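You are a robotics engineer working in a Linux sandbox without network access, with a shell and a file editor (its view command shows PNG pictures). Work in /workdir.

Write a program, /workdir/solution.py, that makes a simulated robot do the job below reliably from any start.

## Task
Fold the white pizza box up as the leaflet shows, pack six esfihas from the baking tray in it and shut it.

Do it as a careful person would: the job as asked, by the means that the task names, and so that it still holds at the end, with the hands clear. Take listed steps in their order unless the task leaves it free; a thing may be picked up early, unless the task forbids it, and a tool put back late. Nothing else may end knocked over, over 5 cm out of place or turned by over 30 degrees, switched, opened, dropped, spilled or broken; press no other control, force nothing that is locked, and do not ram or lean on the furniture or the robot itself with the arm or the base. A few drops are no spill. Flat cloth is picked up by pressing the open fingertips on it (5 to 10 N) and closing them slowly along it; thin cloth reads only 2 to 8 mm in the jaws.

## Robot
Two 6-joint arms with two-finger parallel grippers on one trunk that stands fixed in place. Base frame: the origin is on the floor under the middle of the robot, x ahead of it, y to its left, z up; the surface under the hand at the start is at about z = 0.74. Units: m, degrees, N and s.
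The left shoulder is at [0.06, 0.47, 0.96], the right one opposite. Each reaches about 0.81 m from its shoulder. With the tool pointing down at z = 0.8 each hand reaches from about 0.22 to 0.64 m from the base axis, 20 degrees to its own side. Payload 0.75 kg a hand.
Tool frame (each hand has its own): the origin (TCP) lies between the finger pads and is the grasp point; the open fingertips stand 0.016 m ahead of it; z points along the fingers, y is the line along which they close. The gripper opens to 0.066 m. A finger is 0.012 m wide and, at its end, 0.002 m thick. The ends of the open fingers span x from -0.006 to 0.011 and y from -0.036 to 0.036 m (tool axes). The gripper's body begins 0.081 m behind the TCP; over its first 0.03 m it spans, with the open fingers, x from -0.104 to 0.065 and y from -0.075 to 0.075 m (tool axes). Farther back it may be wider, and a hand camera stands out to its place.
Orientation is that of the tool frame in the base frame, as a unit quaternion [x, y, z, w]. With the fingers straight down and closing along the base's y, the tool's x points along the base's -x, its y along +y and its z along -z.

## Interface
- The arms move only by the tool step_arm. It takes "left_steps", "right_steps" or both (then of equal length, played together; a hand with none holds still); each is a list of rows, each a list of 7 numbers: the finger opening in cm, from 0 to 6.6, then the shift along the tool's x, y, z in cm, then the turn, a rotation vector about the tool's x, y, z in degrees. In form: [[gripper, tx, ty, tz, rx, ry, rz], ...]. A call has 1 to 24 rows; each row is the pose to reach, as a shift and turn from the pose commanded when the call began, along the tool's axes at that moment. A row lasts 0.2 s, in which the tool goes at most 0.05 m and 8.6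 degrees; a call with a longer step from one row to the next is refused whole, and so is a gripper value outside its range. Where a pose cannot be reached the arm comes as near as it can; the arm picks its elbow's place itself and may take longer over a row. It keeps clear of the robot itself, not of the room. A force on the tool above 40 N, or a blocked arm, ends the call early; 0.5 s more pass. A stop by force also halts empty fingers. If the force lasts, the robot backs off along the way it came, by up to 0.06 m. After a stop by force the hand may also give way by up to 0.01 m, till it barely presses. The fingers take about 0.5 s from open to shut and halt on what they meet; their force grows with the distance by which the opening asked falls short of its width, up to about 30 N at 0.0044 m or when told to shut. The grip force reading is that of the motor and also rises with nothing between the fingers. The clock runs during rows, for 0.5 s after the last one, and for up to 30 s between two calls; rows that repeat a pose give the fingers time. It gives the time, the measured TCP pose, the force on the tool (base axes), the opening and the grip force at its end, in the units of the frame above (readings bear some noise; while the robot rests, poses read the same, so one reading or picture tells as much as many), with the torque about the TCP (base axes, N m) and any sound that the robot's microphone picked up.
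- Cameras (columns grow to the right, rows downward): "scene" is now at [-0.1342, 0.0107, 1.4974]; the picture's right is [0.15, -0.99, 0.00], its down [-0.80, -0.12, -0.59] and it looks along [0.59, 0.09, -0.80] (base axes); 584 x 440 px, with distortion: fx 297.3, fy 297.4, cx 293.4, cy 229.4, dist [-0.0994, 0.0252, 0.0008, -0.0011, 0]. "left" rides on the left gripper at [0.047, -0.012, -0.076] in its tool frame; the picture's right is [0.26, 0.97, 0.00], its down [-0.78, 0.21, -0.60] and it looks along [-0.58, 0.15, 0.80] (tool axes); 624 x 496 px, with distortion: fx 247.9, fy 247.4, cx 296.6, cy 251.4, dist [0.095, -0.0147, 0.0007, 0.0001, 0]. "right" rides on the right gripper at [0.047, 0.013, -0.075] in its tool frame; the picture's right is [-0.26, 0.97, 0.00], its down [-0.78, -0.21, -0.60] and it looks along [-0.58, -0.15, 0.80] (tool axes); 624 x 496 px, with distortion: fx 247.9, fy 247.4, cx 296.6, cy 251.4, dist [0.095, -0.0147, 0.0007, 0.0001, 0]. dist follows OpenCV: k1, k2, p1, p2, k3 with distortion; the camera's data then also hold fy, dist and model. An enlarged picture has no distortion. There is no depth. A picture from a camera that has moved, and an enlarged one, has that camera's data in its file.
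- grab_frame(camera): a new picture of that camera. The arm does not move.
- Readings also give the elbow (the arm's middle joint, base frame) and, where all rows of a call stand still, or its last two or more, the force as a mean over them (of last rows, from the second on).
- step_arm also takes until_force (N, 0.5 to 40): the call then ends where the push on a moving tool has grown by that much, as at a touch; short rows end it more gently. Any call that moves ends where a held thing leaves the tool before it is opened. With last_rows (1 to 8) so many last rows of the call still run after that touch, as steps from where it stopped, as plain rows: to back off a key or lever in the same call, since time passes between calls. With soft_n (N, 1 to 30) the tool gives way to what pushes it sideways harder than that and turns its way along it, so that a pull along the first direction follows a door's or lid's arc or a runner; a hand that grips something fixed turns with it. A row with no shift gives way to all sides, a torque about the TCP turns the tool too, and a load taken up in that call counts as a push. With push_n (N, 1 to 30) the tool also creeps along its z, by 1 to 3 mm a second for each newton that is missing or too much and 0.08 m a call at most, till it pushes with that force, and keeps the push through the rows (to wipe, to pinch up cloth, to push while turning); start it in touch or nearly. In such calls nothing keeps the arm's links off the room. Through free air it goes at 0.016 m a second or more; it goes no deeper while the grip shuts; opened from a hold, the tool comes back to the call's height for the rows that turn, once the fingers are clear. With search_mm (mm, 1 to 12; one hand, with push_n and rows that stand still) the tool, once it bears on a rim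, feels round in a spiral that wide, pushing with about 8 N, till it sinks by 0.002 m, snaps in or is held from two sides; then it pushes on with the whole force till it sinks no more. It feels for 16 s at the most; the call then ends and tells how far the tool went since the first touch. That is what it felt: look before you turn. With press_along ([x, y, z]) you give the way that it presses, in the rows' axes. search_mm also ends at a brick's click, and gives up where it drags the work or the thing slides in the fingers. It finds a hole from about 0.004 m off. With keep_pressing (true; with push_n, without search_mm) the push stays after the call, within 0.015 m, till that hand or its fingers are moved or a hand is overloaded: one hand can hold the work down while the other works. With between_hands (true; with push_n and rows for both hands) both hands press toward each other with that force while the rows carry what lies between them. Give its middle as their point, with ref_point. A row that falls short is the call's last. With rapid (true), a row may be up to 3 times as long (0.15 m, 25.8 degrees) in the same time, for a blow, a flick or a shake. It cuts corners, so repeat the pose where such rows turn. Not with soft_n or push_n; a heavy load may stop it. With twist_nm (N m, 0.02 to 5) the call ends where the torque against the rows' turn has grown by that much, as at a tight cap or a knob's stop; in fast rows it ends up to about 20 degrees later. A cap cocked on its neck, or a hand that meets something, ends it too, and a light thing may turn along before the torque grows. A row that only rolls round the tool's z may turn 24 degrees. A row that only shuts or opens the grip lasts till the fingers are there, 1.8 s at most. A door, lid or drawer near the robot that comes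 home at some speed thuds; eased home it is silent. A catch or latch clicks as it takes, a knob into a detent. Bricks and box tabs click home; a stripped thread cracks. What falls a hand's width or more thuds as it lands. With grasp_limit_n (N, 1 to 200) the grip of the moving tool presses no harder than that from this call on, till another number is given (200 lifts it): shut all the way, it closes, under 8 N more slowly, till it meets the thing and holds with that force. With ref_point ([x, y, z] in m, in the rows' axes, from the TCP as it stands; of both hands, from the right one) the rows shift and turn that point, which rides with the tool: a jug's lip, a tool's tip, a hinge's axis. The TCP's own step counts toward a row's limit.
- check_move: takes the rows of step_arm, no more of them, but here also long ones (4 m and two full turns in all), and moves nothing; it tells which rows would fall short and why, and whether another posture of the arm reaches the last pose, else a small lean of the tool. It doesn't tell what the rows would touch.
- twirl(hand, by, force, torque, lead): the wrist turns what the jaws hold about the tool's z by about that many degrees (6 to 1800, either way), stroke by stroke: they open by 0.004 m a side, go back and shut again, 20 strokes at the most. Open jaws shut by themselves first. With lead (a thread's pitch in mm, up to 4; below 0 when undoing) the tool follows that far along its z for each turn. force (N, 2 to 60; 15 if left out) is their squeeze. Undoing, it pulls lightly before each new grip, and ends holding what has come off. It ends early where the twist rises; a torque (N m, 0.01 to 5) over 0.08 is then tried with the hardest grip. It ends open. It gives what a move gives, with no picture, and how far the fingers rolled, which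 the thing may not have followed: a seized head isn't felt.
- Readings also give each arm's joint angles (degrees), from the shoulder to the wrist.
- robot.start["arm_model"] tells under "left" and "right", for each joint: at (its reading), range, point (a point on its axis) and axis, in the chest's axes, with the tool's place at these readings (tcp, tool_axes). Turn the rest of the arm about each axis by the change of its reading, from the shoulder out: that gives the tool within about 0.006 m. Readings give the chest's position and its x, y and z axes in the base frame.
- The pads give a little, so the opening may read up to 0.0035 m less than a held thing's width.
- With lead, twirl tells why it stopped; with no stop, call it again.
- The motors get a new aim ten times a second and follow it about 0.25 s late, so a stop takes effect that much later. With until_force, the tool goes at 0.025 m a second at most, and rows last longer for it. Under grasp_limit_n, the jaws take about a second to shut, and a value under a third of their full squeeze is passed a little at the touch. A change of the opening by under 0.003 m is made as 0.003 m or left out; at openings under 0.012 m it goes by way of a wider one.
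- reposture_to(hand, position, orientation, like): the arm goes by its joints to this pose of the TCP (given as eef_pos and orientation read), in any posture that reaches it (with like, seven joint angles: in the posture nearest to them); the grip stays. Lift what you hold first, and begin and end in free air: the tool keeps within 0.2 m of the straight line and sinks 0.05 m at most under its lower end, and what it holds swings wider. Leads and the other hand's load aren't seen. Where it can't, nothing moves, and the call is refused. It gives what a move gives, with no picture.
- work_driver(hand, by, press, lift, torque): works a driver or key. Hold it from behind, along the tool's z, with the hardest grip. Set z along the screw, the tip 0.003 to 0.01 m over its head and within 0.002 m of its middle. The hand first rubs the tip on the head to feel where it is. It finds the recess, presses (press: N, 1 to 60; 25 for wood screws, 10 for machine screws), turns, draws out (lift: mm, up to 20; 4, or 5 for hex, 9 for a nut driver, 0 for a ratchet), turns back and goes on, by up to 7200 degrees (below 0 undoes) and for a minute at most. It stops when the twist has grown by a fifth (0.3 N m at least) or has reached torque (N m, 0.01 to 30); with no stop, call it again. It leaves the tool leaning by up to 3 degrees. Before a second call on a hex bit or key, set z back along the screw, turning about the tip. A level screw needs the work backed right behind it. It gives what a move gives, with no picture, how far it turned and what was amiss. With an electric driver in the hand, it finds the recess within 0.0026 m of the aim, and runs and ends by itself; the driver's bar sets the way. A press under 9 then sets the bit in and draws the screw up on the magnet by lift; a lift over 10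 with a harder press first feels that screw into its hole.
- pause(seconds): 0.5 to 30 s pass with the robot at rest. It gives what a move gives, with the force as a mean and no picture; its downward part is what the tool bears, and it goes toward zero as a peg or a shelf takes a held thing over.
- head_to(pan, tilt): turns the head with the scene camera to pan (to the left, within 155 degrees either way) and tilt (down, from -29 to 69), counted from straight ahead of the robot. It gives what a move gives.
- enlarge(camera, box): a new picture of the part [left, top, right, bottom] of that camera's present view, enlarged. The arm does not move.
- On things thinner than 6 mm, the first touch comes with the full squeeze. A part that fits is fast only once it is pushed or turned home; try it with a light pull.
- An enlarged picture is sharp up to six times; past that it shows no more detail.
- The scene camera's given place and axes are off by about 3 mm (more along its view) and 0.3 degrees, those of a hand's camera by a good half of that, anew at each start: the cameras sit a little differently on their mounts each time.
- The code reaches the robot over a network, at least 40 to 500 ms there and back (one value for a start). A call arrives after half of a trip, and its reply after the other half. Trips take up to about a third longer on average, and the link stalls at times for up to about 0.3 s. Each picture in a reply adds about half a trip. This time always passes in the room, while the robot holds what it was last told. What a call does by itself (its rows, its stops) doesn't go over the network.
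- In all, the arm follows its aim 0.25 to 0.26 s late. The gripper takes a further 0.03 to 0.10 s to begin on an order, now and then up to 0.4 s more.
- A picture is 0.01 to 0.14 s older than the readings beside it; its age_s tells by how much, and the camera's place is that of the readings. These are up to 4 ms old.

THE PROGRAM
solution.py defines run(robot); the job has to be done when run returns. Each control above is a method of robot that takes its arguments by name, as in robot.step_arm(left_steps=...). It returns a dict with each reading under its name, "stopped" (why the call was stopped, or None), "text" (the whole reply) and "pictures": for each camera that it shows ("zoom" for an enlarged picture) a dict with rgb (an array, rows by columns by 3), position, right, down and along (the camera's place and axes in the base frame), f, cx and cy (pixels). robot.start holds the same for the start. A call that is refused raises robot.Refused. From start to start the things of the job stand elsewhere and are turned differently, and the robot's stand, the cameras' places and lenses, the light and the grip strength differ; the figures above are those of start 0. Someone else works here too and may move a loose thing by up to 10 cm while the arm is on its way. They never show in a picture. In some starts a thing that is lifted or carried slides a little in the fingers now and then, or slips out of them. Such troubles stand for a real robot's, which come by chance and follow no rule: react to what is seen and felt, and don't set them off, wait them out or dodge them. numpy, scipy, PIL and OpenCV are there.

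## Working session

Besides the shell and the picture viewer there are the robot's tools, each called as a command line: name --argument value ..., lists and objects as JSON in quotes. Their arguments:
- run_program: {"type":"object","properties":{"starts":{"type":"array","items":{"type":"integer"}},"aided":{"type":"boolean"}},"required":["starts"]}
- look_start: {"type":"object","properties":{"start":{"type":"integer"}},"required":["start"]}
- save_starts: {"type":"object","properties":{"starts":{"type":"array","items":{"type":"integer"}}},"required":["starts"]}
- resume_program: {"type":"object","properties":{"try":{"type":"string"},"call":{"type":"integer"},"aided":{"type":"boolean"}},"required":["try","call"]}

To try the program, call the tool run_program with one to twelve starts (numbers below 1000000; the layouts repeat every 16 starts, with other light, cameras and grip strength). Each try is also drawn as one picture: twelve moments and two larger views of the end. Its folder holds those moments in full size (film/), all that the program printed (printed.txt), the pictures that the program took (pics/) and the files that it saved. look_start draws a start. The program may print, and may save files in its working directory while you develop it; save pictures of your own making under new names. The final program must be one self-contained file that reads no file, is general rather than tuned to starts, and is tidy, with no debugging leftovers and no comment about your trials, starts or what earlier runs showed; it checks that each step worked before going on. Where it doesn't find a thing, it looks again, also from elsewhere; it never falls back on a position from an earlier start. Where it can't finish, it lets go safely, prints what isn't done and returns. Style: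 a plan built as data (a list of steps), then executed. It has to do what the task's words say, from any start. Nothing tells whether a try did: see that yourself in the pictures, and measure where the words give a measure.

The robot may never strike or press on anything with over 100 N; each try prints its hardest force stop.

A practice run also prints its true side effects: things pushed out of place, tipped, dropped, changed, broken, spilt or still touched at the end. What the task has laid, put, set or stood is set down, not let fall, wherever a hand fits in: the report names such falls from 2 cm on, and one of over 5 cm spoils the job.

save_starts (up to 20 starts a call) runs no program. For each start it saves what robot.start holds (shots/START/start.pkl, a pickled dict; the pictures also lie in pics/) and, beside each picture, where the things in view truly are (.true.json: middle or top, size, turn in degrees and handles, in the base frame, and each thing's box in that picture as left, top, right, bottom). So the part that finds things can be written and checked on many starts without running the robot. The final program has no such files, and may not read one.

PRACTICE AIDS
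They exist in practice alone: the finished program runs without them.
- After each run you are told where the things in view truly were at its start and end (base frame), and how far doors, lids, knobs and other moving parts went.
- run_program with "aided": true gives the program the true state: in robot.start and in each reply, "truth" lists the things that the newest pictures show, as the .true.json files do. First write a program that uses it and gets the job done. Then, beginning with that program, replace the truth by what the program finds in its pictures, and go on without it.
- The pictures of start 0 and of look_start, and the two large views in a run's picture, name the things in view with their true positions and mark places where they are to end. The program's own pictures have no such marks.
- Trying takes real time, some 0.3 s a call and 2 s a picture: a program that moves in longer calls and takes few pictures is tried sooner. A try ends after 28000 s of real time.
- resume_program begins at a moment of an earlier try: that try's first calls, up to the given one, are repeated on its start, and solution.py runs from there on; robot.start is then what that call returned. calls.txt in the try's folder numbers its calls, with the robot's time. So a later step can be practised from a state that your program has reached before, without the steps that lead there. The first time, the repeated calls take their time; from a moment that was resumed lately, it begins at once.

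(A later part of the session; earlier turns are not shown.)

```bash
cd /workdir/src; cat g_fold.py
```

```text
# ---------------------------------------------------------------- folding

INSIDE, OUTSIDE = -1, 1  # the finger toward the box's middle, and the one beyond the crease
RAISED = 14  # the least angle at which a finger gets a hold on a flap
SPOTS = 0, 35, -35, 70, -70  # along a side
LENGTH = {'side': SIDE, 'front ear': 54.7, 'back ear': 49.8, 'wing': WING, 'flap': 34.5}


def length_of(name):
    return next(length for part, length in LENGTH.items() if name.endswith(part))


def ears_of(name):
    return [ear for ear in NAMES if PANELS[ear].parent == name]


def sprung_back(angle):
    """Where a crease comes to rest after being bent that far."""
    return 0.6 * (angle - 13.5)


class Crease:
    """The upright plane across a crease, at one spot along it.

    In it s runs outward from the crease and z up from the table. The hand leans
    inward by a positive angle; sign tells which of its fingers is the outside one.
    """

    def __init__(self, cell, name, along, sign):
        self.cell, self.name, self.sign = cell, name, sign
        self.out = np.array([*PANELS[name].out, 0.0])
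        self.spot = np.where(self.out, [*PANELS[name].hinge, 0], [along, along, 0])

    def at(self, s, z, lean, gap, finger=0, grip=None):
        """The pose with one fingertip, or the point between the two, at (s, z)."""
        out, (cos, sin) = self.cell.box.axes @ self.out, cs(lean)
        across = out * cos + UP * sin
        point = self.cell.box.to_world(self.spot) + out * s + UP * z - finger * across * gap / 2
        return Pose(point, frame(out * sin - UP * cos, across * self.sign), gap if grip is None else grip)

    def astride(self, angle, radius, grip=0):
        """The pose with the fingers along a flap that stands at this angle."""
        return self.at(*radius * cs(angle) + (0, CARD / 2), angle - 90, grip)

    def arc(self, start, end, radius):
        return [self.astride(angle, radius) for angle in steps(start, end, 7)]

    def tip(self, finger):
        """Where a fingertip is now."""
        arm, box = self.cell.left, self.cell.box
        point, axes, _ = arm.pose()
        point = box.to_box(point + finger * self.sign * axes[:, 1] * arm.width / 2) - self.spot
        return point @ self.out, point[2]

    def touch(self, pose, push):
        """Come down on the table or the card, and count heights from what is felt."""
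        self.spot[2] += self.cell.left.touch(pose, push)

    def edge(self, name=None):
        """Where the underside of a flap's free edge is."""
        name, box = name or self.name, self.cell.box
        panel, index = PANELS[name], NAMES.index(name)
        reach = INNER if name == 'inner wall' else length_of(name)
        point = np.where(self.out, [*panel.hinge, 0], [*self.spot[:2], 0]) + self.out * reach
        R, t = box.frames()[:2]
        point = box.to_box(R[index] @ point + t[index]) - self.spot
        return np.array([point @ self.out, point[2]])

    def fork(self, edge, lean, depth):
        """Poses that bring the outside finger under a raised edge and the other over it, and how deep."""
        cos, sin = cs(-lean)
        depth = min(depth, (edge[1] - 2) / cos)
        s, z = edge - depth * np.array([sin, cos])
        gap = np.clip((edge[1] - z + 11) / sin, 28, 62)
        way = (edge[0] + 16, edge[1] + 40), (edge[0] + 14, z + 6), (edge[0] + 4, z), (s, z)
        return [self.at(*point, lean, gap, OUTSIDE) for point in way], depth


def creases(cell, name, spots):
    return [Crease(cell, name, along, sign) for along in spots for sign in (1, -1)]


def ear_creases(cell, ear):
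    return creases(cell, ear, [PANELS[ear].hinge[0]])


def slide_in(arm, way):
    """Follow the poses of a fork, slowly where it is close."""
    arm.path(way[1:2])
    arm.settle()
    arm.path(way[2:], step=6)


def pry_poses(crease, edge, top):
    return ([crease.at(edge + 7, z, -7, OPEN, OUTSIDE) for z in (60, 0)]
            + [crease.at(edge - OPEN, 3, lean, 58, INSIDE) for lean in steps(0, top, 8)])


def pry(cell, options, outcome, edge, press, squeeze, leans, bump=0, short=9, movable=True):
    """Lift a lying flap: squeeze its edge toward a fingertip pressed on the card behind it, and lean inward."""
    arm = cell.left
    crease = cell.begin(options, lambda c: pry_poses(c, edge, leans[-1]), [outcome], movable)
    arm.path([crease.at(edge + 7, 20, -7, OPEN, OUTSIDE)])
    crease.touch(crease.at(edge + 7, 0, -7, OPEN, OUTSIDE), 1)
    arm.path([crease.at(edge - bump, 0, -7, OPEN, OUTSIDE)], 2, step=4)
    arm.path([crease.at(crease.tip(OUTSIDE)[0], 0, -1.5, OPEN, OUTSIDE)], press)
    anchor = crease.tip(INSIDE)[0]
    arm.fingers(OPEN - short - 3, grasp_limit_n=squeeze)
    for lean in leans:
        press = arm.press_on([crease.at(anchor, 3, lean, arm.width - 1, INSIDE, arm.width - short)], press, swing=4)
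        if arm.read('gripper_force') < 1:
            break
    anchor, gap = crease.tip(INSIDE)[0], arm.width
    arm.goal = crease.at(anchor, 3, lean, gap, INSIDE)
    arm.path([arm.goal, crease.at(anchor, 3, lean - 10, min(OPEN, gap + 15), INSIDE)], 5, grasp_limit_n=200)
    arm.path([crease.at(anchor - 2, 12, lean - 15, OPEN, INSIDE), crease.at(anchor - 2, 60, lean / 3, OPEN, INSIDE)])


def lift_ear(cell, ear, **options):
    edge = length_of(ear) * cs(cell.box[ear])[0]
    pry(cell, ear_creases(cell, ear), {ear: 22}, edge, 16, 4, (18, 34), bump=3, **options)


def lever_side(cell, side):
    """Start a side's crease: raise one of its ears, then pry by that ear's edge."""
    ears = {-138: side.replace('side', 'front ear'), 135: side.replace('side', 'back ear')}
    first = bool(max(cell.box['near side'], cell.box['far side']) < 60)

    def room_at(spot, places):
        # Until one side stands the box is hard to move, so the place must also suit the next moves.
        pairs = zip(creases(cell, side, [spot]), creases(cell, side, [spot / 2]))
        return cell.room_for([pry_poses(crease, 40, 36) + first * ([later.astride(70, 70, 40)] + later.arc(65, 140, 7))
                              for crease, later in pairs], places)

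    def effort(spot):
        here, ear = room_at(spot, cell.here())[0], ears[spot]
        lifting = cell.room_for([pry_poses(c, length_of(ear), 34) for c in ear_creases(cell, ear)], cell.here())[0]
        moving = 0 if here > 1 else 2 - min(1, room_at(spot, cell.free_places()).max())
        return moving + (cell.box[ear] <= RAISED) * (1 + 1.5 * (lifting < 1))

    spot = min(ears, key=effort)
    if cell.box[ears[spot]] <= RAISED:
        return lift_ear(cell, ears[spot])
    cell.require(lambda places: room_at(spot, places))
    pry(cell, creases(cell, side, [spot]), {side: 20}, 40, 20, 12, (12, 24, 36), bump=1, movable=False)


def pry_side(cell, side):
    edge = cs(cell.box[side]) @ (SIDE, CARD / 2)
    pry(cell, creases(cell, side, SPOTS), {side: 40}, edge, 20, 10, (12, 24, 36, 46), short=7)


def release(arm, crease, start, angle, radius):
    """Bring a pinched flap back to where it will stay, open and draw out."""
    arm.path(crease.arc(start, angle, radius), 3, swing=8)
    arm.path([crease.astride(angle, radius, 16)])
    arm.path([crease.astride(angle, 65, 16)])


def bite_side(cell, side):
    """Take a half raised side between the fingers and turn it well past upright."""
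    arm, (cos, sin) = cell.left, cs(cell.box[side])
    inner = np.array([8 * cos - 1.5 * sin, 1.5 + 8 * sin + 1.5 * cos])
    edge = np.array([SIDE * cos + 1.5 * sin, 1.5 + SIDE * sin - 1.5 * cos])
    across, back = cs(-20), cs(70)
    gap, depth = (edge - inner) @ across, (edge - inner) @ back
    middle = inner + across * gap / 2

    def entry(crease):
        return [crease.at(*middle + back * rise, -20, gap + slack)
                for rise, slack in ((depth + 30, 18), (depth + 8, 18), (5, 12), (2, 0))]

    outcome = {side: 70, **{ear: cell.box[ear] / 3 for ear in ears_of(side)}}
    crease = cell.begin(creases(cell, side, SPOTS), lambda c: entry(c) + c.arc(70, 140, 7), [outcome])
    slide_in(arm, entry(crease))
    arm.path([crease.astride(70, SIDE - depth)], 5, step=3)
    arm.path(crease.arc(70, 130, 7), 8, swing=8)
    arm.path([crease.astride(138, 7)], 6, swing=2)
    release(arm, crease, 138, 78, 7)


def draw_over(cell, name, spots, anchor, top):
    """Bend a standing flap almost flat: one fingertip stands on the card inside, the other draws the flap over."""
    arm, start, length = cell.left, cell.box[name], length_of(name)
    foot, reach, leans, gaps = np.array([-anchor, 3.0]), length - 12, [], []
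    for angle in np.r_[start, steps(start, top, 6)]:
        along = cs(angle)
        root = 1.5 * along[::-1] * [1, -1] + (0, 1.5) - foot
        if angle <= 135:
            lean = min(45, 0.95 * (angle - start))
            gap = (root + length * along) @ cs(lean)
            reach = min(length - 10, (gap * cs(lean) - root) @ along)
        else:
            lean, gap = min(45, bearing(root + reach * along)), np.linalg.norm(root + reach * along)
            reach -= 0.8
        leans.append(lean)
        gaps.append(min(OPEN, gap))

    def stroke(crease):
        return [crease.at(*foot, lean, gap, INSIDE, gap - 4) for lean, gap in zip(leans, gaps)]

    outcome = {name: sprung_back(top - 6), **{ear: -3 for ear in ears_of(name)}}
    crease = cell.begin(creases(cell, name, spots), lambda c: [c.at(-anchor, 75, 0, OPEN, INSIDE)] + stroke(c),
                        [outcome])
    arm.path([crease.at(-anchor, 15, 0, OPEN, INSIDE)])
    crease.touch(crease.at(*foot, 0, OPEN, INSIDE), 2)
    arm.path([crease.at(*foot, 0, OPEN, INSIDE)], 18)
    # Where the hand turns from rising to sinking, the joints' friction adds to the push, so that is eased there.
    for part, push in ((slice(6), 18), (slice(6, 9), 10), (slice(9, None), 18)):
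        push = arm.press_on(stroke(crease)[part], push, swing=8)
    cell.drawn.add(name)
    s, gaps = crease.tip(INSIDE)[0], np.linspace(arm.width + 4, OPEN, 8)
    arm.path([crease.at(s, 3, lean, gap, INSIDE) for lean, gap in zip((30, 35, 35, 30, 22, 14, 6, 0), gaps)],
             0.6 * push, swing=8)
    arm.path([crease.at(s + 4, 15, 0, OPEN, INSIDE), crease.at(s + 4, 60, 0, OPEN, INSIDE)])


def roll_ear(cell, ear, top, radius, height, rest):
    """Pinch an ear of a standing side from above and roll it inward."""
    arm, panel, start = cell.left, PANELS[ear], cell.box[ear]
    across = np.array([np.sign(panel.hinge[0]), 0, 0])

    def at(crease, angle, height, grip):
        box, (cos, sin) = cell.box, cs(min(87, max(80, cell.box[panel.parent]) + angle / 4))
        upright, inward = across * cos + UP * sin, UP * cos - across * sin
        cos, sin = cs(angle)
        point = across * SIDE_U + crease.out * EAR_V + upright * height + (crease.out * cos + inward * sin) * radius
        return Pose(box.to_world(point + UP * CARD / 2),
                    box.axes @ frame(-upright, (inward * cos - crease.out * sin) * crease.sign), grip)

    def arc(crease, first, last):
        return [at(crease, angle, height, 0) for angle in steps(first, last, 10)]

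    crease = cell.begin(creases(cell, ear, [across[0] * 80]), lambda c: [at(c, start, 70, 32)] + arc(c, start, top),
                        [{ear: sprung_back(top - 6)}])
    arm.path([at(crease, start, height, 32)])
    arm.fingers(0)
    arm.path(arc(crease, start, top), 10, swing=8)
    arm.path(arc(crease, top, rest), 5, swing=8)
    arm.path([at(crease, rest, height, 16)])
    arm.path([at(crease, rest, 68, 16)])


def rock(cell, wall, top):
    """Start a lying wall's crease: pinch a folded ear and rock the box up on that wall."""
    arm = cell.left

    def at(crease, angle, grip=0, height=11):
        cos, sin = cs(angle)
        return crease.at(height * sin - 3.5 * cos, 1.5 + height * cos + 3.5 * sin, -angle, grip)

    def arc(crease, start, end):
        return [at(crease, angle) for angle in steps(start, end, 8)]

    crease = cell.begin(creases(cell, wall, (-76, 76)), lambda c: [c.at(0, 72, 0, 30)] + arc(c, 0, top),
                        [{wall: sprung_back(top - 10)}], rises=True)
    arm.path([crease.at(0, 17, 0, 30)])
    arm.path([at(crease, 0, 0, 15)])
    arm.path([at(crease, 0)], 8)
    arm.path(arc(crease, 0, top), 8)
    arm.path(arc(crease, top, 0), 3)
    arm.path([at(crease, 0, 20, 14)])
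    arm.path([crease.at(0, 75, 0, 20)])


def bend_tab(cell, name, spots, top, rest):
    """Fork a flap of the hovering lid, pinch it and turn it up."""
    arm = cell.left

    def poses(crease):
        way, depth = crease.fork(crease.edge(), -36, 26)
        return way + crease.arc(54, top, length_of(name) - depth)

    crease = cell.begin(creases(cell, name, spots), poses, [{name: sprung_back(top - 5)}])
    way, depth = crease.fork(crease.edge(), -36, 26)
    radius = length_of(name) - depth
    slide_in(arm, way)
    arm.path([crease.astride(54, radius)], 2, step=4)
    arm.path(crease.arc(54, top, radius), 5, swing=8)
    release(arm, crease, top, rest, radius)


# ---------------------------------------------------------------- the double front wall

STRIP = 'front wall', 'wall top', 'inner wall'


def strip_at(*angles):
    return dict(zip(STRIP, angles))


# A wall top that lies on the ears holds the sides upright.
UPRIGHT = {name: 89 for name in NAMES if name.endswith(('side', 'front ear'))}
CAUGHT, LOCKED = {**UPRIGHT, **strip_at(90, 75, 104)}, {**UPRIGHT, **strip_at(89, 89, 90)}
SPRUNG = [strip_at(50, 56, 54), strip_at(48, 50, 15), strip_at(48, 7, 47)]


def slopes(box):
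    """The angles of the strip's three panels to the table."""
    return np.cumsum([box[name] for name in STRIP])


def on_strip(crease, angles, radius, grip=0):
    """The pose with the fingers along the inner wall, that far from its crease, for these slopes of the strip."""
    point = cs(np.array(angles, float)) @ (FRONT, TOP, radius) + (0, CARD / 2)
    return crease.at(*point, angles[2] - 90, grip)


def raise_strip(cell):
    """Fork the strip's raised edge and swing the whole strip up by it."""
    arm = cell.left

    def swing(crease):
        return [on_strip(crease, (t - 28, t - 14, t), 16) for t in np.linspace(50, 105, 9)]

    crease = cell.begin(creases(cell, 'front wall', [0]), lambda c: c.fork(c.edge('inner wall'), -48, 23)[0] + swing(c),
                        [strip_at(20, 10, 10)])
    slide_in(arm, crease.fork(crease.edge('inner wall'), -48, 23)[0])
    arm.path([on_strip(crease, (20, 31, 42), 16)], step=4)
    arm.path(swing(crease), swing=8)
    arm.path([on_strip(crease, (0.8 * t - 4, 0.9 * t - 2, t), 16) for t in np.linspace(95, 42, 8)], swing=8)
    arm.path([on_strip(crease, (30, 36, 42), 16, 22)])
    arm.path([on_strip(crease, (30, 36, 42), 60, 22)])


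def raise_wall(cell):
    """Slide the fingers down the strip to the front wall and turn that past upright."""
    arm, back = cell.left, cs(42)
    deep = FRONT * cs(cell.box['front wall']) + (0, CARD / 2) - back * (FRONT - 28) + 3 * cs(-48)

    def entry(crease):
        return [crease.at(*deep + back * rise, -48, gap) for rise, gap in ((95, 30), (70, 30), (30, 22), (0, 18))]

    crease = cell.begin(creases(cell, 'front wall', [0]), lambda c: entry(c) + c.arc(42, 103, 28), [{'front wall': 49}])
    slide_in(arm, entry(crease))
    arm.path([crease.astride(42, 28)], 3, step=4)
    arm.path(crease.arc(42, 103, 28), 5, swing=8)
    arm.path(crease.arc(103, 62, 28), 2, swing=8)
    arm.path([crease.astride(62, 28, 16)])
    arm.path([crease.astride(60, 72, 18), crease.astride(60, 105, 18)])


def fold_strip(cell):
    """Fold the strip over the ears and clamp it till the tabs catch; a strip that is curled needs no rolling."""
    start = slopes(cell.box)
    if start[2] < 145:
        return roll_strip(cell, start)

    def entry(crease):
        point, axes, gap = curling(crease, start)[0]
        return [Pose(point - back * axes[:, 2] + up * UP, axes, gap + 14) for back, up in ((45, 20), (25, 2), (0, 0))]

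    crease = cell.begin(creases(cell, 'front wall', [0]),
                        lambda c: entry(c) + curling(c, start) + [c.at(-24, 4, 8, 30, INSIDE)], [CAUGHT] + SPRUNG)
    slide_in(cell.left, entry(crease))
    clamp_strip(cell, crease, start)


def rolling(crease, start, radius, end):
    """Poses that roll the pinched strip to this slope; a wall top not yet creased bends once the wall is upright."""
    wall, poses = min(92, 144 - start[2] + start[0]), []
    for share in np.linspace(0, 1, 16):
        raised, slope = min(1, share / (0.9 if radius > 0 else 0.6)), start[2] + share * (end - start[2])
        top = slope - (start[2] - start[1] + 8 * raised) * (radius > 0)
        poses.append(on_strip(crease, (start[0] + raised * (wall - start[0]), top, slope), radius))
    return poses


def pinch_and_roll(cell, start, radius, end, outcomes, later=lambda crease: []):
    arm = cell.left
    crease = cell.begin(creases(cell, 'front wall', [0]),
                        lambda c: [on_strip(c, start, 65, 36)] + rolling(c, start, radius, end) + later(c), outcomes)
    roll = rolling(crease, start, radius, end)
    arm.path([roll[0]._replace(grip=26)])
    arm.fingers(0)
    expect(arm.width > 0.8, 'the strip is not in the fingers')
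    arm.path(roll[1:10], 3, swing=8)
    arm.path(roll[10:], 7, swing=8)
    return crease


def crease_top(cell):
    """Start the wall top's crease: the pinching fingers reach past the inner wall's crease and keep that straight."""
    rest, radius = np.array([50, 80, 80]), 0.8 - TOP
    crease = pinch_and_roll(cell, slopes(cell.box), radius, 156, [strip_at(50, 28, 0)])
    cell.left.path([on_strip(crease, angles, radius) for angles in np.linspace((90, 146, 146), rest, 8)], 2, swing=8)
    cell.left.path([on_strip(crease, rest, radius, 18)])
    cell.left.path([on_strip(crease, rest, 65, 18)])


def roll_strip(cell, start):
    """Roll the inner wall over by a pinch, and get one finger to each side of the double wall."""
    arm = cell.left
    crease = pinch_and_roll(cell, start, 18, 160, [CAUGHT] + SPRUNG,
                            lambda c: [c.at(-29, 46, -25, 44, INSIDE), c.at(-24, 4, 8, 30, INSIDE)])
    # The upper finger holds the inner wall down while the other comes out from under it and takes its place.
    s, z = crease.tip(OUTSIDE)
    way = (s, z - 1, 70, 8), (0.7 * s - 7, z - 3, 62, 18), (0.3 * s - 17, 47, 48, 28), (-24, 45, 30, 32)
    arm.path([crease.at(*pose, OUTSIDE) for pose in way], 10, step=4, swing=7)
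    arm.path([crease.at(-24, 45, -24, 32, OUTSIDE)], 10, swing=7)
    expect(crease.tip(OUTSIDE)[1] < 54, 'the inner wall does not go down')
    arm.path([crease.at(-24, 45, -24, 2, OUTSIDE)], 10)
    arm.path([crease.at(-26, 46, 25, 2, INSIDE)], 8, swing=7)
    arm.path([crease.at(-26, 46, 25, gap, INSIDE) for gap in range(8, 51, 6)], 8)
    arm.path([crease.at(-26, 46, -22, 50, INSIDE)], 8, swing=7)
    clamp_strip(cell, crease, np.array([86, 174, 188]))


def curling(crease, start):
    """Poses that curl the strip on from these slopes: one fingertip on the inner wall, the other behind the wall."""
    poses = []
    for share in np.linspace(0, 1, 7):
        wall, top, inner = start + np.minimum(1, share / np.array([0.7, 0.7, 1])) * ((90, 182, 220) - start)
        pressing = cs(np.array([wall, top, inner, inner - 90])) @ (FRONT, TOP, 21, 1.5) + (0, CARD / 2)
        span = cs(np.array([wall, wall - 90])) @ (32, 2.5 + 4 * (share == 0)) + (0, CARD / 2) - pressing
        lean = max(-58, bearing(span))
        poses.append(crease.at(*pressing, lean, span @ cs(lean), INSIDE))
    return poses


def clamp_strip(cell, crease, start):
    """Push the inner wall down with a fingertip, squeeze it to the front wall and lower its tabs into their slots."""
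    arm, lean = cell.left, 12
    arm.path(curling(crease, start), 7, step=4)
    expect(arm.pose().point[2] < arm.goal.point[2] + 9, 'the inner wall does not go down')
    arm.path([crease.at(-25, 18, lean / 2, 28, INSIDE), crease.at(-23, 9, lean, 27, INSIDE, 24.5)], 7, step=4)
    if crease.tip(INSIDE)[1] > 13:
        arm.path([arm.goal], 14)
    # The leaning fingers lift the inner wall as they close, so that its tabs ride over the base.
    z = max(6, crease.tip(INSIDE)[1])
    arm.goal = crease.at(-23, z + 1, lean, 27, INSIDE)
    arm.path([crease.at(-16, z + 2, lean, 19.5, INSIDE, 15), crease.at(-8.5, z + 2, lean, 12, INSIDE, 0)], step=2)
    arm.fingers(0)
    # Where the grip alone does not drag them there, rocking the hand works them along.
    for tilt in (8, 12, 16, 16, 16):
        if arm.width > 15:
            arm.path([crease.at(-8.5, z + 2 + tilt / 2, lean + tilt, 12, INSIDE, 0)], step=1.5, swing=2)
            arm.path([crease.at(-8.5, z + 3, lean, 12, INSIDE, 0)], step=1.5, swing=2)
    if arm.width < 15:
        for squeeze in (12, 8, 5, 3):
            arm.path([crease.at(-8.5, z - 4, lean, 12, INSIDE, 0)], 3 + 0.4 * arm.read('gripper_force'),
                     grasp_limit_n=squeeze)
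    arm.fingers(30)
    arm.path([crease.at(-5, z + 4, 0, OPEN)], grasp_limit_n=200)
    arm.path([arm.goal.above(85)])


def press_strip(cell):
    """Press the wall top with both fingertips until the tabs click home."""
    arm = cell.left

    def at(crease, z):
        return Pose(cell.box.to_world((0, -101, z)), frame(-UP, cell.box.axes[:, 0] * crease.sign), 40)

    crease = cell.begin(creases(cell, 'front wall', [0]), lambda c: [at(c, 95), at(c, 44)], [CAUGHT] + SPRUNG)
    arm.path([at(crease, 57)])
    arm.settle()
    for push, z in ((3, 47), (7, 46), (13, 45)):
        arm.path([at(crease, z)], push)
    arm.path([at(crease, 99)])
    if cell.clicks >= 2:
        cell.box, cell.outcomes, cell.locked = cell.box.bent(LOCKED), [], True
```

```bash
cd /workdir/src; cat d_arm.py; cat /tmp/ed.py
```

```text
# ---------------------------------------------------------------- the arms

SHOULDER = {'left': np.array([60.0, 470, 960]), 'right': np.array([60.0, -470, 960])}
SIGNS = {'left': np.array([-1.0, 1, 1, -1, 1, -1]), 'right': np.ones(6)}
UPPER_ARM, FOREARM, HAND = np.array([59.55, 0, 300]), 300.0, 199.7
LOWEST, HIGHEST = np.array([-175, -104, 22, -175, -105, -175]), np.array([175, 63, 165, 175, 120, 175])
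STIFFNESS = np.array([43.0, 230, 220, 70, 35, 10])  # N m / rad
LIKELY_ERROR = np.array([2, 1.5, 1.5, 3, 3, 3, 8, 8, 4, 2, 2, 2, 0.3, 0.3, 0.3])
PARKED = np.array([-15.0, -40, 125, 0, 45, 0])
TIP, CAMERA, OPEN = np.array([3, 0, 13.5]), np.array([47.0, 0, -76]), 66.0
SIGHT = about(1, -14)[:, 2]  # from the camera, through the part of its picture that the fingers leave free
HULL = np.array([(x, side * y, z) for side in (1, -1) for x, y, z in (
    (0, 36, 13), (0, 75, -81), (0, 75, -111), (-104, 30, -90), (65, 22, -76), (28, 28, -200), (-28, 28, -200))]) - TIP
# Wrist postures: bent down, bent up, or with the whole arm in one upright plane.
BENT, FLIPPED, PLANAR = 1, -1, 0


class Pose(namedtuple('Pose', 'point axes grip', defaults=[None])):
    """The point between the fingertips, the tool's axes and the opening."""

    def above(self, height):
        return self._replace(point=self.point + height * UP)


def forward(side, joints):
    """TCP and tool axes, and a point and the axis of each joint."""
    angles = np.moveaxis(joints * SIGNS[side], -1, 0)
    R, point, pivots, hinges = np.eye(3), SHOULDER[side], [], []
    links = {1: UPPER_ARM, 2: UP * FOREARM, 5: UP * HAND}
    for k, axis in enumerate((2, 1, 1, 2, 1, 2)):
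        R = R @ about(axis, angles[k])
        pivots.append(point)
        hinges.append(R[..., axis] * SIGNS[side][k])
        point = point + R @ links.get(k, np.zeros(3))
    return point, R, np.stack(np.broadcast_arrays(*pivots), -2), np.stack(hinges, -2)


def bearing(v):
    return np.degrees(np.arctan2(v[..., 1], v[..., 0]))


def arccos(x):
    return np.degrees(np.arccos(np.clip(x, -1, 1)))


def inverse(side, tcp, axes, posture):
    """Joint angles for a tool pose; out of reach, those of the stretched arm."""
    wrist = tcp - axes[..., 2] * HAND - SHOULDER[side]
    waist, reach, upper = bearing(wrist), np.linalg.norm(wrist, axis=-1), np.linalg.norm(UPPER_ARM)
    slope, crook = arccos(wrist[..., 2] / reach), arccos(UPPER_ARM[2] / upper)
    shoulder = slope - crook - arccos((upper ** 2 + reach ** 2 - FOREARM ** 2) / (2 * upper * reach))
    fore = slope + arccos((FOREARM ** 2 + reach ** 2 - upper ** 2) / (2 * FOREARM * reach))
    M = about(1, -fore) @ about(2, -waist) @ axes
    if posture == PLANAR:
        hand = 0 * waist, bearing(M[..., [2, 0], 2]), bearing(M[..., 1, [1, 0]])
    else:
        hand = (bearing(posture * M[..., 2]), posture * arccos(M[..., 2, 2]),
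                bearing(posture * M[..., 2, :] * [-1, 1, 1]))
    return np.stack([waist, shoulder, fore - shoulder, *hand], -1) * SIGNS[side]


def sag_and_friction(side, joints):
    """How far each joint sags under the arm's weight, and how far it trails a move."""
    _, R, pivots, hinges = forward(side, joints)
    shoulder, elbow, wrist = pivots[[0, 2, 3]]
    load = np.zeros(6)
    for centre, mass, last in ((0.35 * shoulder + 0.65 * elbow, 0.8, 1), ((elbow + wrist) / 2, 0.95, 2),
                               (wrist + 90 * R[:, 2], 0.75, 5)):
        load += mass * 9.81e-3 * (np.cross(centre - pivots, -UP) * hinges).sum(1) * (np.arange(6) <= last)
    return (load * [0, 0.155, 0.145, 0.5, 0.8, 0],
            [0.33, 0.1, 0.43, 0.12, 0.13, 0.3] + abs(load) * [0, 0.08, 0, 0, 0.07, 0])


def stack(poses):
    return np.array([p.point for p in poses]), np.array([p.axes for p in poses])


def hull_of(points, axes):
    return points[..., None, :] + HULL @ np.swapaxes(axes, -1, -2)


class Arm:
    """One arm, commanded in true poses: it allows for its measured errors, sag, friction and softness."""

    def __init__(self, cell, side):
        self.cell, self.side = cell, side
        self.error = np.zeros(15)  # joint offsets, shoulder shift, camera shift and turn
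        self.measured, self.posture, self.drift = False, BENT, np.zeros(6)
        self.sent, self.grip, self.goal = self.joints(), self.width, self.pose()

    def read(self, name):
        return self.cell.reply[self.side + '_' + name]

    @property
    def width(self):
        return 1000 * self.read('gripper_width')

    def joints(self):
        """The joint readings, made finer by the pose reading."""
        rough = np.delete(self.read('joint angles'), 2)
        fine = inverse(self.side, 1000 * np.array(self.read('eef_pos')),
                       Rotation.from_quat(self.read('orientation')).as_matrix(), BENT if rough[4] >= 0 else FLIPPED)
        return fine if abs(fine - rough).max() < 0.5 else rough

    def pose(self, joints=None):
        tcp, axes = forward(self.side, (self.joints() if joints is None else joints) + self.error[:6])[:2]
        return Pose(tcp + axes @ TIP + self.error[6:9], axes)

    def solve(self, points, axes, posture):
        points = points - self.error[6:9]
        if posture == PLANAR:
            aimed = about(2, bearing(points - SHOULDER[self.side])) @ about(1, arccos(axes[..., 2, 2]))
            axes = aimed @ about(2, bearing((np.swapaxes(aimed, -1, -2) @ axes)[..., 1, [1, 0]]))
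        return inverse(self.side, points - axes @ TIP, axes, posture) - self.error[:6]

    def azimuth(self, point):
        return bearing(point - self.error[6:9] - SHOULDER[self.side])

    def margin(self, points, axes, posture):
        """The least room along a path: degrees to the joints' limits, millimetres to things around."""
        joints = np.unwrap(self.solve(points, axes, posture), period=360, axis=-2)
        room = np.minimum(joints - LOWEST, HIGHEST - joints).min(-1)
        if posture != PLANAR:
            room = np.minimum(room, abs(joints[..., 4]) - 12)
        return np.minimum(room, self.clearance(points, axes)).min(-1)

    def clearance(self, points, axes):
        """The hand's room from the robot's own platform and shoulder, and from the things around."""
        hull = hull_of(points, axes)
        x, y, z = np.moveaxis(hull - self.error[6:9] - SHOULDER[self.side], -1, 0)
        robot = np.minimum(np.maximum(x - 128, z + 65), np.hypot(x, y) - 115)
        return np.minimum(robot, self.cell.room.for_hand(hull)).min(-1)

    def resync(self):
        """After a stop the command is the pose that the arm had then; it has sagged from there since."""
        self.sent = self.joints() - 0.8 * sag_and_friction(self.side, self.joints())[0]

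    def send(self, aims, grips, **options):
        """Play joint aims and openings as rows."""
        rows, joints, grip = [], self.sent, self.grip
        for aim, opening in zip(aims, grips):
            (p0, R0), (p1, R1) = forward(self.side, joints)[:2], forward(self.side, aim)[:2]
            count = int(max(np.linalg.norm(p1 - p0) / 44, np.linalg.norm(turn_of(R0.T @ R1)) / 8)) + 1
            rows += [[joints + (aim - joints) * k / count, grip + (opening - grip) * k / count]
                     for k in range(1, count + 1)]
            joints, grip = aim, opening
        # The gripper makes no change under 3 mm, so small ones are gathered.
        grip, last, way = self.grip, 0, 0
        for index, row in enumerate(rows):
            if abs(row[1] - grip) > 3.05:
                grip, last, way = row[1], index, np.sign(row[1] - grip)
            row[1] = grip
        if (grips[-1] - grip) * way > 0:
            for row in rows[last:]:
                row[1] = grips[-1]
        while rows:
            p0, R0 = forward(self.side, self.sent)[:2]
            played = []
            for joints, grip in rows[:24]:
                p, R = forward(self.side, joints)[:2]
                played.append(np.r_[np.clip(grip, 0, OPEN) / 10, (p - p0) @ R0 / 10, turn_of(R0.T @ R)].tolist())
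            reply = self.cell.call('step_arm', **{self.side + '_steps': played}, **options)
            stop = reply['stopped'] or ('out of reach' if 'out of reach' in reply['text'] else '')
            count = int(re.search(r'row (\d+)', stop + ' row 24').group(1))
            self.sent, self.grip = rows[:count][-1]
            rows = rows[count:] or rows[-1:] * bool(stop)
            if stop:
                for arm in (self.cell.left, self.cell.right) if reply['stopped'] else [self]:
                    arm.resync()
                if 'left the tool' in stop:
                    return self.send(*zip(*rows), **options)
                self.goal = self.pose()
                raise Retry(stop)

    def path(self, poses, push=0.0, step=12, swing=5, **options):
        """Follow poses in straight lines, pushing down (or along a vector) with that many newtons."""
        force = -UP * push if np.isscalar(push) else push
        point, axes, grip = self.goal.point, self.goal.axes, self.grip
        targets, grips = [], [grip]
        for pose in poses:
            spin, opening = turn_of(axes.T @ pose.axes), grip if pose.grip is None else pose.grip
            count = int(max(np.linalg.norm(pose.point - point) / step, np.linalg.norm(spin) / swing, 1e-3) + 0.999)
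            for t in np.arange(1, count + 1) / count:
                targets.append(self.solve(point + (pose.point - point) * t, axes @ turn(spin * t), self.posture))
                grips.append(grip + (opening - grip) * t)
            point, axes, grip = pose.point, pose.axes, opening
        before, aims = self.joints(), []
        if abs(np.diff([before] + targets, axis=0)).max() > 60 or min(q[2] for q in targets) < 14:
            raise Retry('out of reach')
        for target in targets:
            sag, friction = sag_and_friction(self.side, target)
            tcp, R, pivots, hinges = forward(self.side, target)
            give = np.degrees(np.cross(tcp + R @ TIP - pivots, force) * hinges).sum(1) / 1000 / STIFFNESS
            self.drift = np.clip(self.drift + 2 * np.clip((target - before) / 0.08, -1, 1), -1, 1)
            if not aims:
                aims.append(before - sag + 0.8 * friction * self.drift + give)
            aims.append(target - sag + friction * self.drift + give)
            before = target
        self.goal = Pose(point, axes)
        self.send(aims, grips, **options)

    def move(self, point, push=0.0, **options):
        self.path([Pose(point, self.goal.axes)], push, **options)

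    def press_on(self, poses, push, **options):
        """Follow poses with a firm push, eased where the force comes near a stop; returns the push that is left."""
        for first in range(0, len(poses), 3):
            push -= np.clip(np.linalg.norm(self.read('force')) - 25, 0, push / 2)
            self.path(poses[first:first + 3], push, **options)
        return push

    def bear(self, push):
        """Press from where the hand stands, with no joint about to slip either way."""
        self.goal, self.drift = self.pose(), np.zeros(6)
        self.path([self.goal], push)

    def fingers(self, opening, **options):
        self.send([self.sent], [opening], **options)

    def settle(self):
        """Take up what is left between the hand and its goal."""
        for _ in range(3):
            if np.linalg.norm(self.pose().point - self.goal.point) < 1:
                return
            target = self.solve(self.goal.point, self.goal.axes, self.posture)
            miss, (sag, friction) = target - self.joints(), sag_and_friction(self.side, target)
            way = np.sign(miss) * (abs(miss) > 0.05)
            aim = np.where(way * self.drift > 0.9, self.sent + miss, target - sag + friction * way)
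            self.drift = np.where(way == 0, self.drift, way)
            self.send([np.where(way == 0, self.sent, aim)], [self.grip])

    def touch(self, pose, push):
        """Come down on a surface; returns how much higher it lies than the pose."""
        self.path([pose.above(8)])
        self.settle()
        for depth in (0, 2, 4):
            self.move(pose.point - depth * UP, push, step=4)
            if self.pose().point[2] > self.goal.point[2] + 3:
                break
        higher = self.pose().point[2] - pose.point[2] - 1
        self.goal = Pose(pose.point + higher * UP, pose.axes)
        return higher

    def raised(self, joints, height):
        """These joints with the shoulder swung back until the hand is above that height."""
        tries = joints - np.outer(np.arange(0, 60, 1.5), [0, 1, 0, 0, 0, 0])
        lowest = hull_of(*self.pose(tries)[:2])[..., 2].min(-1)
        return tries[np.minimum(lowest, TABLE + height).argmax()]

    def swing_to(self, joints, grip=None):
        """Go by the joints through free air, as near as the arm can come."""
        self.goal, self.drift = self.pose(joints), np.zeros(6)
        if abs(joints - self.joints()).max() > 1.5 or grip is not None and abs(grip - self.grip) > 3:
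            try:
                self.send([joints - sag_and_friction(self.side, joints)[0]], [self.grip if grip is None else grip],
                          grasp_limit_n=200)
            except Retry as stop:
                if str(stop) != 'out of reach':
                    raise

    def reposture(self, start, end, depth=0):
        aim = end - sag_and_friction(self.side, end)[0]
        tcp, axes = forward(self.side, aim)[:2]
        try:
            reply = self.cell.call('reposture_to', hand=self.side, position=(tcp / 1000).tolist(),
                                   orientation=Rotation.from_matrix(axes).as_quat().tolist(),
                                   like=np.insert(aim, 2, 0).tolist())
        except Retry:
            if depth > 2:
                raise
            self.reposture(start, (start + end) / 2, depth + 1)
            return self.reposture((start + end) / 2, end, depth + 1)
        self.sent = aim
        if reply['stopped']:
            self.resync()
            raise Retry(reply['stopped'])

    def travel(self, target, grip=None):
        """Open the fingers, rise clear of everything, cross over and come down on these joint angles."""
        if self.grip < OPEN - 4:
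            self.fingers(OPEN)
        ceiling = self.cell.ceiling()
        for height in ceiling + np.array([40, 110, 190, 270]):
            start, end = self.raised(self.joints(), height), self.raised(target, height)
            points, axes = self.pose(np.linspace(start, end, 40))[:2]
            if hull_of(points, axes)[..., 2].min() > TABLE + ceiling + 15 and self.clearance(points, axes).min() > 0:
                break
        self.swing_to(start)
        self.reposture(start, end)
        self.swing_to(target, grip)

    def go(self, pose, posture):
        self.posture = posture
        self.travel(self.solve(pose.point, pose.axes, posture), pose.grip)

    def park(self):
        if abs(self.joints() - PARKED).max() > 5:
            self.travel(PARKED, OPEN)

    def let_go(self):
        """Open the fingers till nothing presses on them, and draw them out."""
        self.goal = self.pose()
        if self.goal.point[2] < TABLE + 80:
            for opening in steps(min(self.width, OPEN - 1), OPEN, 16):
                self.fingers(opening)
                if self.read('gripper_force') < 1:
                    break
            self.move(self.goal.point + 10 * UP - 45 * self.goal.axes[:, 2], grasp_limit_n=200)

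    def view(self):
        joints, picture = self.joints(), self.cell.robot.grab_frame(camera=self.side)['pictures'][self.side]
        view = View(picture, self.cell.room, 1.5, lambda *stated: self.camera(joints, stated, self.error))
        view.joints = joints
        return view

    def camera(self, joints, stated, error):
        """Where a camera that is stated to be there truly is, if the arm has these errors."""
        (p0, R0), (p1, R1) = (forward(self.side, joints + k * error[:6])[:2] for k in (0, 1))
        return (p1 + error[6:9] + R1 @ ((stated[0] - p0) @ R0 + error[9:12]),
                R1 @ turn(error[12:]) @ R0.T @ stated[1])

    def viewpoints(self, target, distance, tilts):
        """Poses and postures that have the target in sight."""
        lowest = TABLE + self.cell.ceiling()
        for azimuth, tilt, posture in product(range(0, 360, 30), tilts, (BENT, FLIPPED)):
            axes = about(2, azimuth) @ about(1, 180 - tilt)
            point = target + axes @ (TIP - CAMERA - distance * SIGHT)
            if (point[2] > lowest and self.clearance(point, axes) > 20
                    and self.margin(point[None], axes[None], posture) > 3):
                yield Pose(point, axes, OPEN), posture

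    def fit(self, views, touched=None):
        """Fit the arm's errors to aligned pictures and to its joints on touching the card; returns their misses."""
        def misses(error):
            cameras = [self.camera(view.joints, view.stated, error) for view in views]
            return np.array([view.firmness @ np.r_[eye - view.eye, turn_of(axes @ view.axes.T)]
                             for view, (eye, axes) in zip(views, cameras)])

        def residuals(error):
            self.error = error
            height = 0 if touched is None else self.pose(touched).point[2] - TABLE - CARD - 1
            return np.r_[misses(error).ravel(), error / LIKELY_ERROR, height / 0.5]

        self.error = least_squares(residuals, self.error, x_scale=LIKELY_ERROR, ftol=1e-4).x
        return np.linalg.norm(misses(self.error), axis=1)


def sub(f,a,b):
    s=open(f).read(); assert s.count(a)==1,(f,a,s.count(a)); open(f,'w').write(s.replace(a,b))
def between(f,a,b,new):
    s=open(f).read(); i=s.index(a); j=s.index(b,i) if b else len(s); open(f,'w').write(s[:i]+new+s[j:])
```

```bash
cd /workdir/src; cat p_plan.py; grep -n "clicks" *.py | grep -v "^t[0-9]"
```

```text
# ---------------------------------------------------------------- the plan

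Step = namedtuple('Step', 'done move arguments', defaults=[()])
Stage = namedtuple('Stage', 'title steps look', defaults=[Cell.look])
ALLOWANCE = 18  # for one step; its own move costs 3, and moving the box for it 1


def bent(goal):
    """A test for one of these creases having reached its angle."""
    return lambda cell: any(cell.box[name] >= angle for name, angle in goal.items())


def side_steps(which, upright=78):
    """A side is always drawn over, since it may stand only by an ear that props it; a folded ear ends its turn."""
    side = which + ' side'

    def raised(angle):
        return bent({side: angle, **{ear: 65 for ear in ears_of(side)}})

    return [Step(raised(14), lever_side, [side]),
            Step(raised(32), pry_side, [side]),
            Step(raised(60), bite_side, [side]),
            Step(lambda cell: side in cell.drawn and raised(upright)(cell), draw_over, [side, (0, 45, -45), 45, 162])]


def ear_steps(which):
    """Fold a side's ears; a side that has sunk back is first raised again."""
    front, back = which + ' front ear', which + ' back ear'
    return side_steps(which, 68) + [Step(bent({front: 70}), roll_ear, [front, 148, 36, 18, 85]),
                                    Step(bent({back: 81}), roll_ear, [back, 162, 40, 22, 95])]


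def wing_steps(which):
    wing = which + ' wing'
    return [Step(bent({wing: 45}), bend_tab, [wing, (260, 225, 295), 126, 75]),
            Step(bent({wing: 86}), draw_over, [wing, (260, 225, 295), 38, 173])]


PLAN = [
    Stage('find the box', [Step(lambda cell: cell.left.measured, Cell.start)]),
    Stage('fold the sides up', side_steps('far') + side_steps('near')),
    Stage('fold the four ears in', ear_steps('near') + ear_steps('far')),
    Stage('fold the front wall up and roll it over the ears', [
        Step(bent({'front wall': 9, STRIP: 34}), rock, ['front wall', 44]),
        Step(bent({STRIP: 34}), raise_strip),
        Step(bent({'front wall': 42, STRIP: 85}), raise_wall),
        Step(bent({STRIP: 66}), crease_top),
        Step(bent({'front wall': 82}), fold_strip),
        Step(lambda cell: cell.locked, press_strip)]),
    Stage('raise the back wall and the lid', [Step(bent({'back wall': 7}), rock, ['back wall', 46])]),
    Stage('fold the wings and the flap in', wing_steps('far') + wing_steps('near')
          + [Step(bent({'flap': 50}), bend_tab, ['flap', [0], 116, 75])]),
    Stage('pack six esfihas', [Step(lambda cell: cell.right.measured, measure_right)]
          + [Step(holds(count), pack_esfiha) for count in range(1, BATCH + 1)], Cell.take_stock),
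    Stage('shut the lid', [Step(bent({LONG: 162}), shut_lid), Step(bent({LONG: 175}), press_lid)], Cell.check_lid),
]


def attempt(cell, step):
    """Make a step's move, or move the box for it; returns what that cost of the step's allowance."""
    try:
        step.move(cell, *step.arguments)
        return 3
    except Misplaced as need:
        move_box(cell, *need.args)
        return 1


def let_go(cell):
    for arm in (cell.right, cell.left):
        with suppress(Retry):
            arm.let_go()


def work(cell, stage):
    """Go on with the first step of a stage that is not done, and look after each move; True once all are done."""
    spent, index, moved = [0] * len(stage.steps), 0, False
    while spent[index] < ALLOWANCE + 6:
        try:
            if moved and cell.left.measured:
                stage.look(cell)
            pending = [k for k, step in enumerate(stage.steps) if not step.done(cell)]
            if not pending or spent[pending[0]] >= ALLOWANCE:
                return not pending
            index, moved = pending[0], True
            spent[index] += attempt(cell, stage.steps[index])
        except Exception as reason:
            print('trying again:', reason)
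            spent[index] += 2
            let_go(cell)
    return False


def run(robot):
    cell, remaining = Cell(robot), list(PLAN)
    while remaining and work(cell, remaining[0]):
        del remaining[0]
    let_go(cell)
    for arm in (cell.right, cell.left):
        with suppress(Retry):
            arm.park()
    print('not done: ' + '; '.join(stage.title for stage in remaining) if remaining else 'the box is packed and shut')
f_cell.py:12:        self.robot, self.reply, self.clicks, self.locked = robot, robot.start, 0, False
f_cell.py:24:        self.clicks += len(re.findall(r'\bclick\b', self.reply['text']))
g_fold.py:461:    if cell.clicks >= 2:
z_debug.py:74:        st = dict(off=OFF, place=cell.box.place, angles=cell.box.angles, el=cell.left.error, er=cell.right.error, stage=STATE.get('stage', 0), room_file=STATE['room'], extra={k: v for k, v in cell.__dict__.items() if k in ('packed', 'outside', 'vacated', 'clicks', 'locked', 'drawn')}, mr=cell.right.measured, title=PLAN[STATE.get('stage', 0)].title)
```

```bash
cd /workdir; ls runs | tail -5; grep -n "clamp_strip\|click" runs/140_start304/log.txt | tail -50 | cut -c1-260
```

```text
139_start311
139_start400
139_start401
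139_start402
140_start304
15:   18 clamp_strip l @ 4 -94 30 e -4 0 -2 F 5 -4 -0 g 30.2 6N iw=32 wt=98 fw=88 box 354 425 -0  
16:   19 clamp_strip l @ 6 -98 14 e -3 -2 2 F 0 -2 19 g 25.2 16N iw=68 wt=90 fw=91 box 353 425 -0  
17:   20 clamp_strip l @ 5 -97 15 e 1 3 -0 F -5 5 7 g 25.3 16N iw=69 box 356 423 1  
19:   22 clamp_strip l @ 6 -99 21 e 1 0 1 F 4 -1 3 g 27.0 20N iw=76 wt=84 ffe=92 nfe=92 box 355 422 1 1 
20:   23 clamp_strip l @ 5 -100 18 e 1 2 2 F -6 3 6 g 20.2 12N iw=88 wt=77 ffe=90 nfe=90 box 356 424 1  
21:   24 clamp_strip l @ 6 -103 24 e 1 -1 2 F 2 -2 6 g 22.7 16N iw=96 wt=72 ffe=92 nfe=92 box 356 424 1 1 
22:   25 clamp_strip l @ 6 -104 19 e 2 1 3 F -8 5 13 g 12.8 13N iw=109 wt=69 ffe=90 nfe=90 box 356 427 1  
23:   26 clamp_strip l @ 6 -105 11 e 2 -0 2 F -4 4 22 g 13.4 11N  box 356 427 1  
24:   27 clamp_strip l @ 6 -105 9 e 2 -0 1 F 3 1 14 g 13.9 8N  box 356 427 1  
25:   28 clamp_strip l @ 6 -104 9 e 2 0 0 F 2 0 9 g 13.8 6N  box 356 427 1  
26:   29 clamp_strip l @ 6 -104 8 e 1 1 -1 F 3 -1 6 g 14.2 4N  box 355 427 1  
28:   31 clamp_strip l @ 5 -103 16 e -2 0 0 F -4 3 2 g 65.8 0N iw=61 wt=54 fw=52 ffe=83 nfe=83 fs=85 ns=85 box 353 428 1  
29:   32 clamp_strip l @ 7 -103 99 e -1 1 -1 F -1 -0 -4 g 65.8 0N  box 353 428 1  
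38:   48 clamp_strip l @ 1 -112 46 e 2 -7 14 F -5 -1 37 g 26.0 0N iw=73 wt=50 fw=59 ffe=93 nfe=93 fs=90 ns=90 box 357 438 1  
51:   67 clamp_strip l @ 2 -110 46 e 1 -8 13 F -5 -4 37 g 26.2 0N iw=74 wt=49 fw=60 ffe=95 nfe=96 fs=90 ns=90 box 361 449 -0  
64:   86 clamp_strip l @ 3 -107 44 e 0 -8 12 F -5 -4 35 g 26.6 0N iw=68 wt=55 fw=69 ffe=102 nfe=102 fs=92 ns=92 box 363 458 -0  
```

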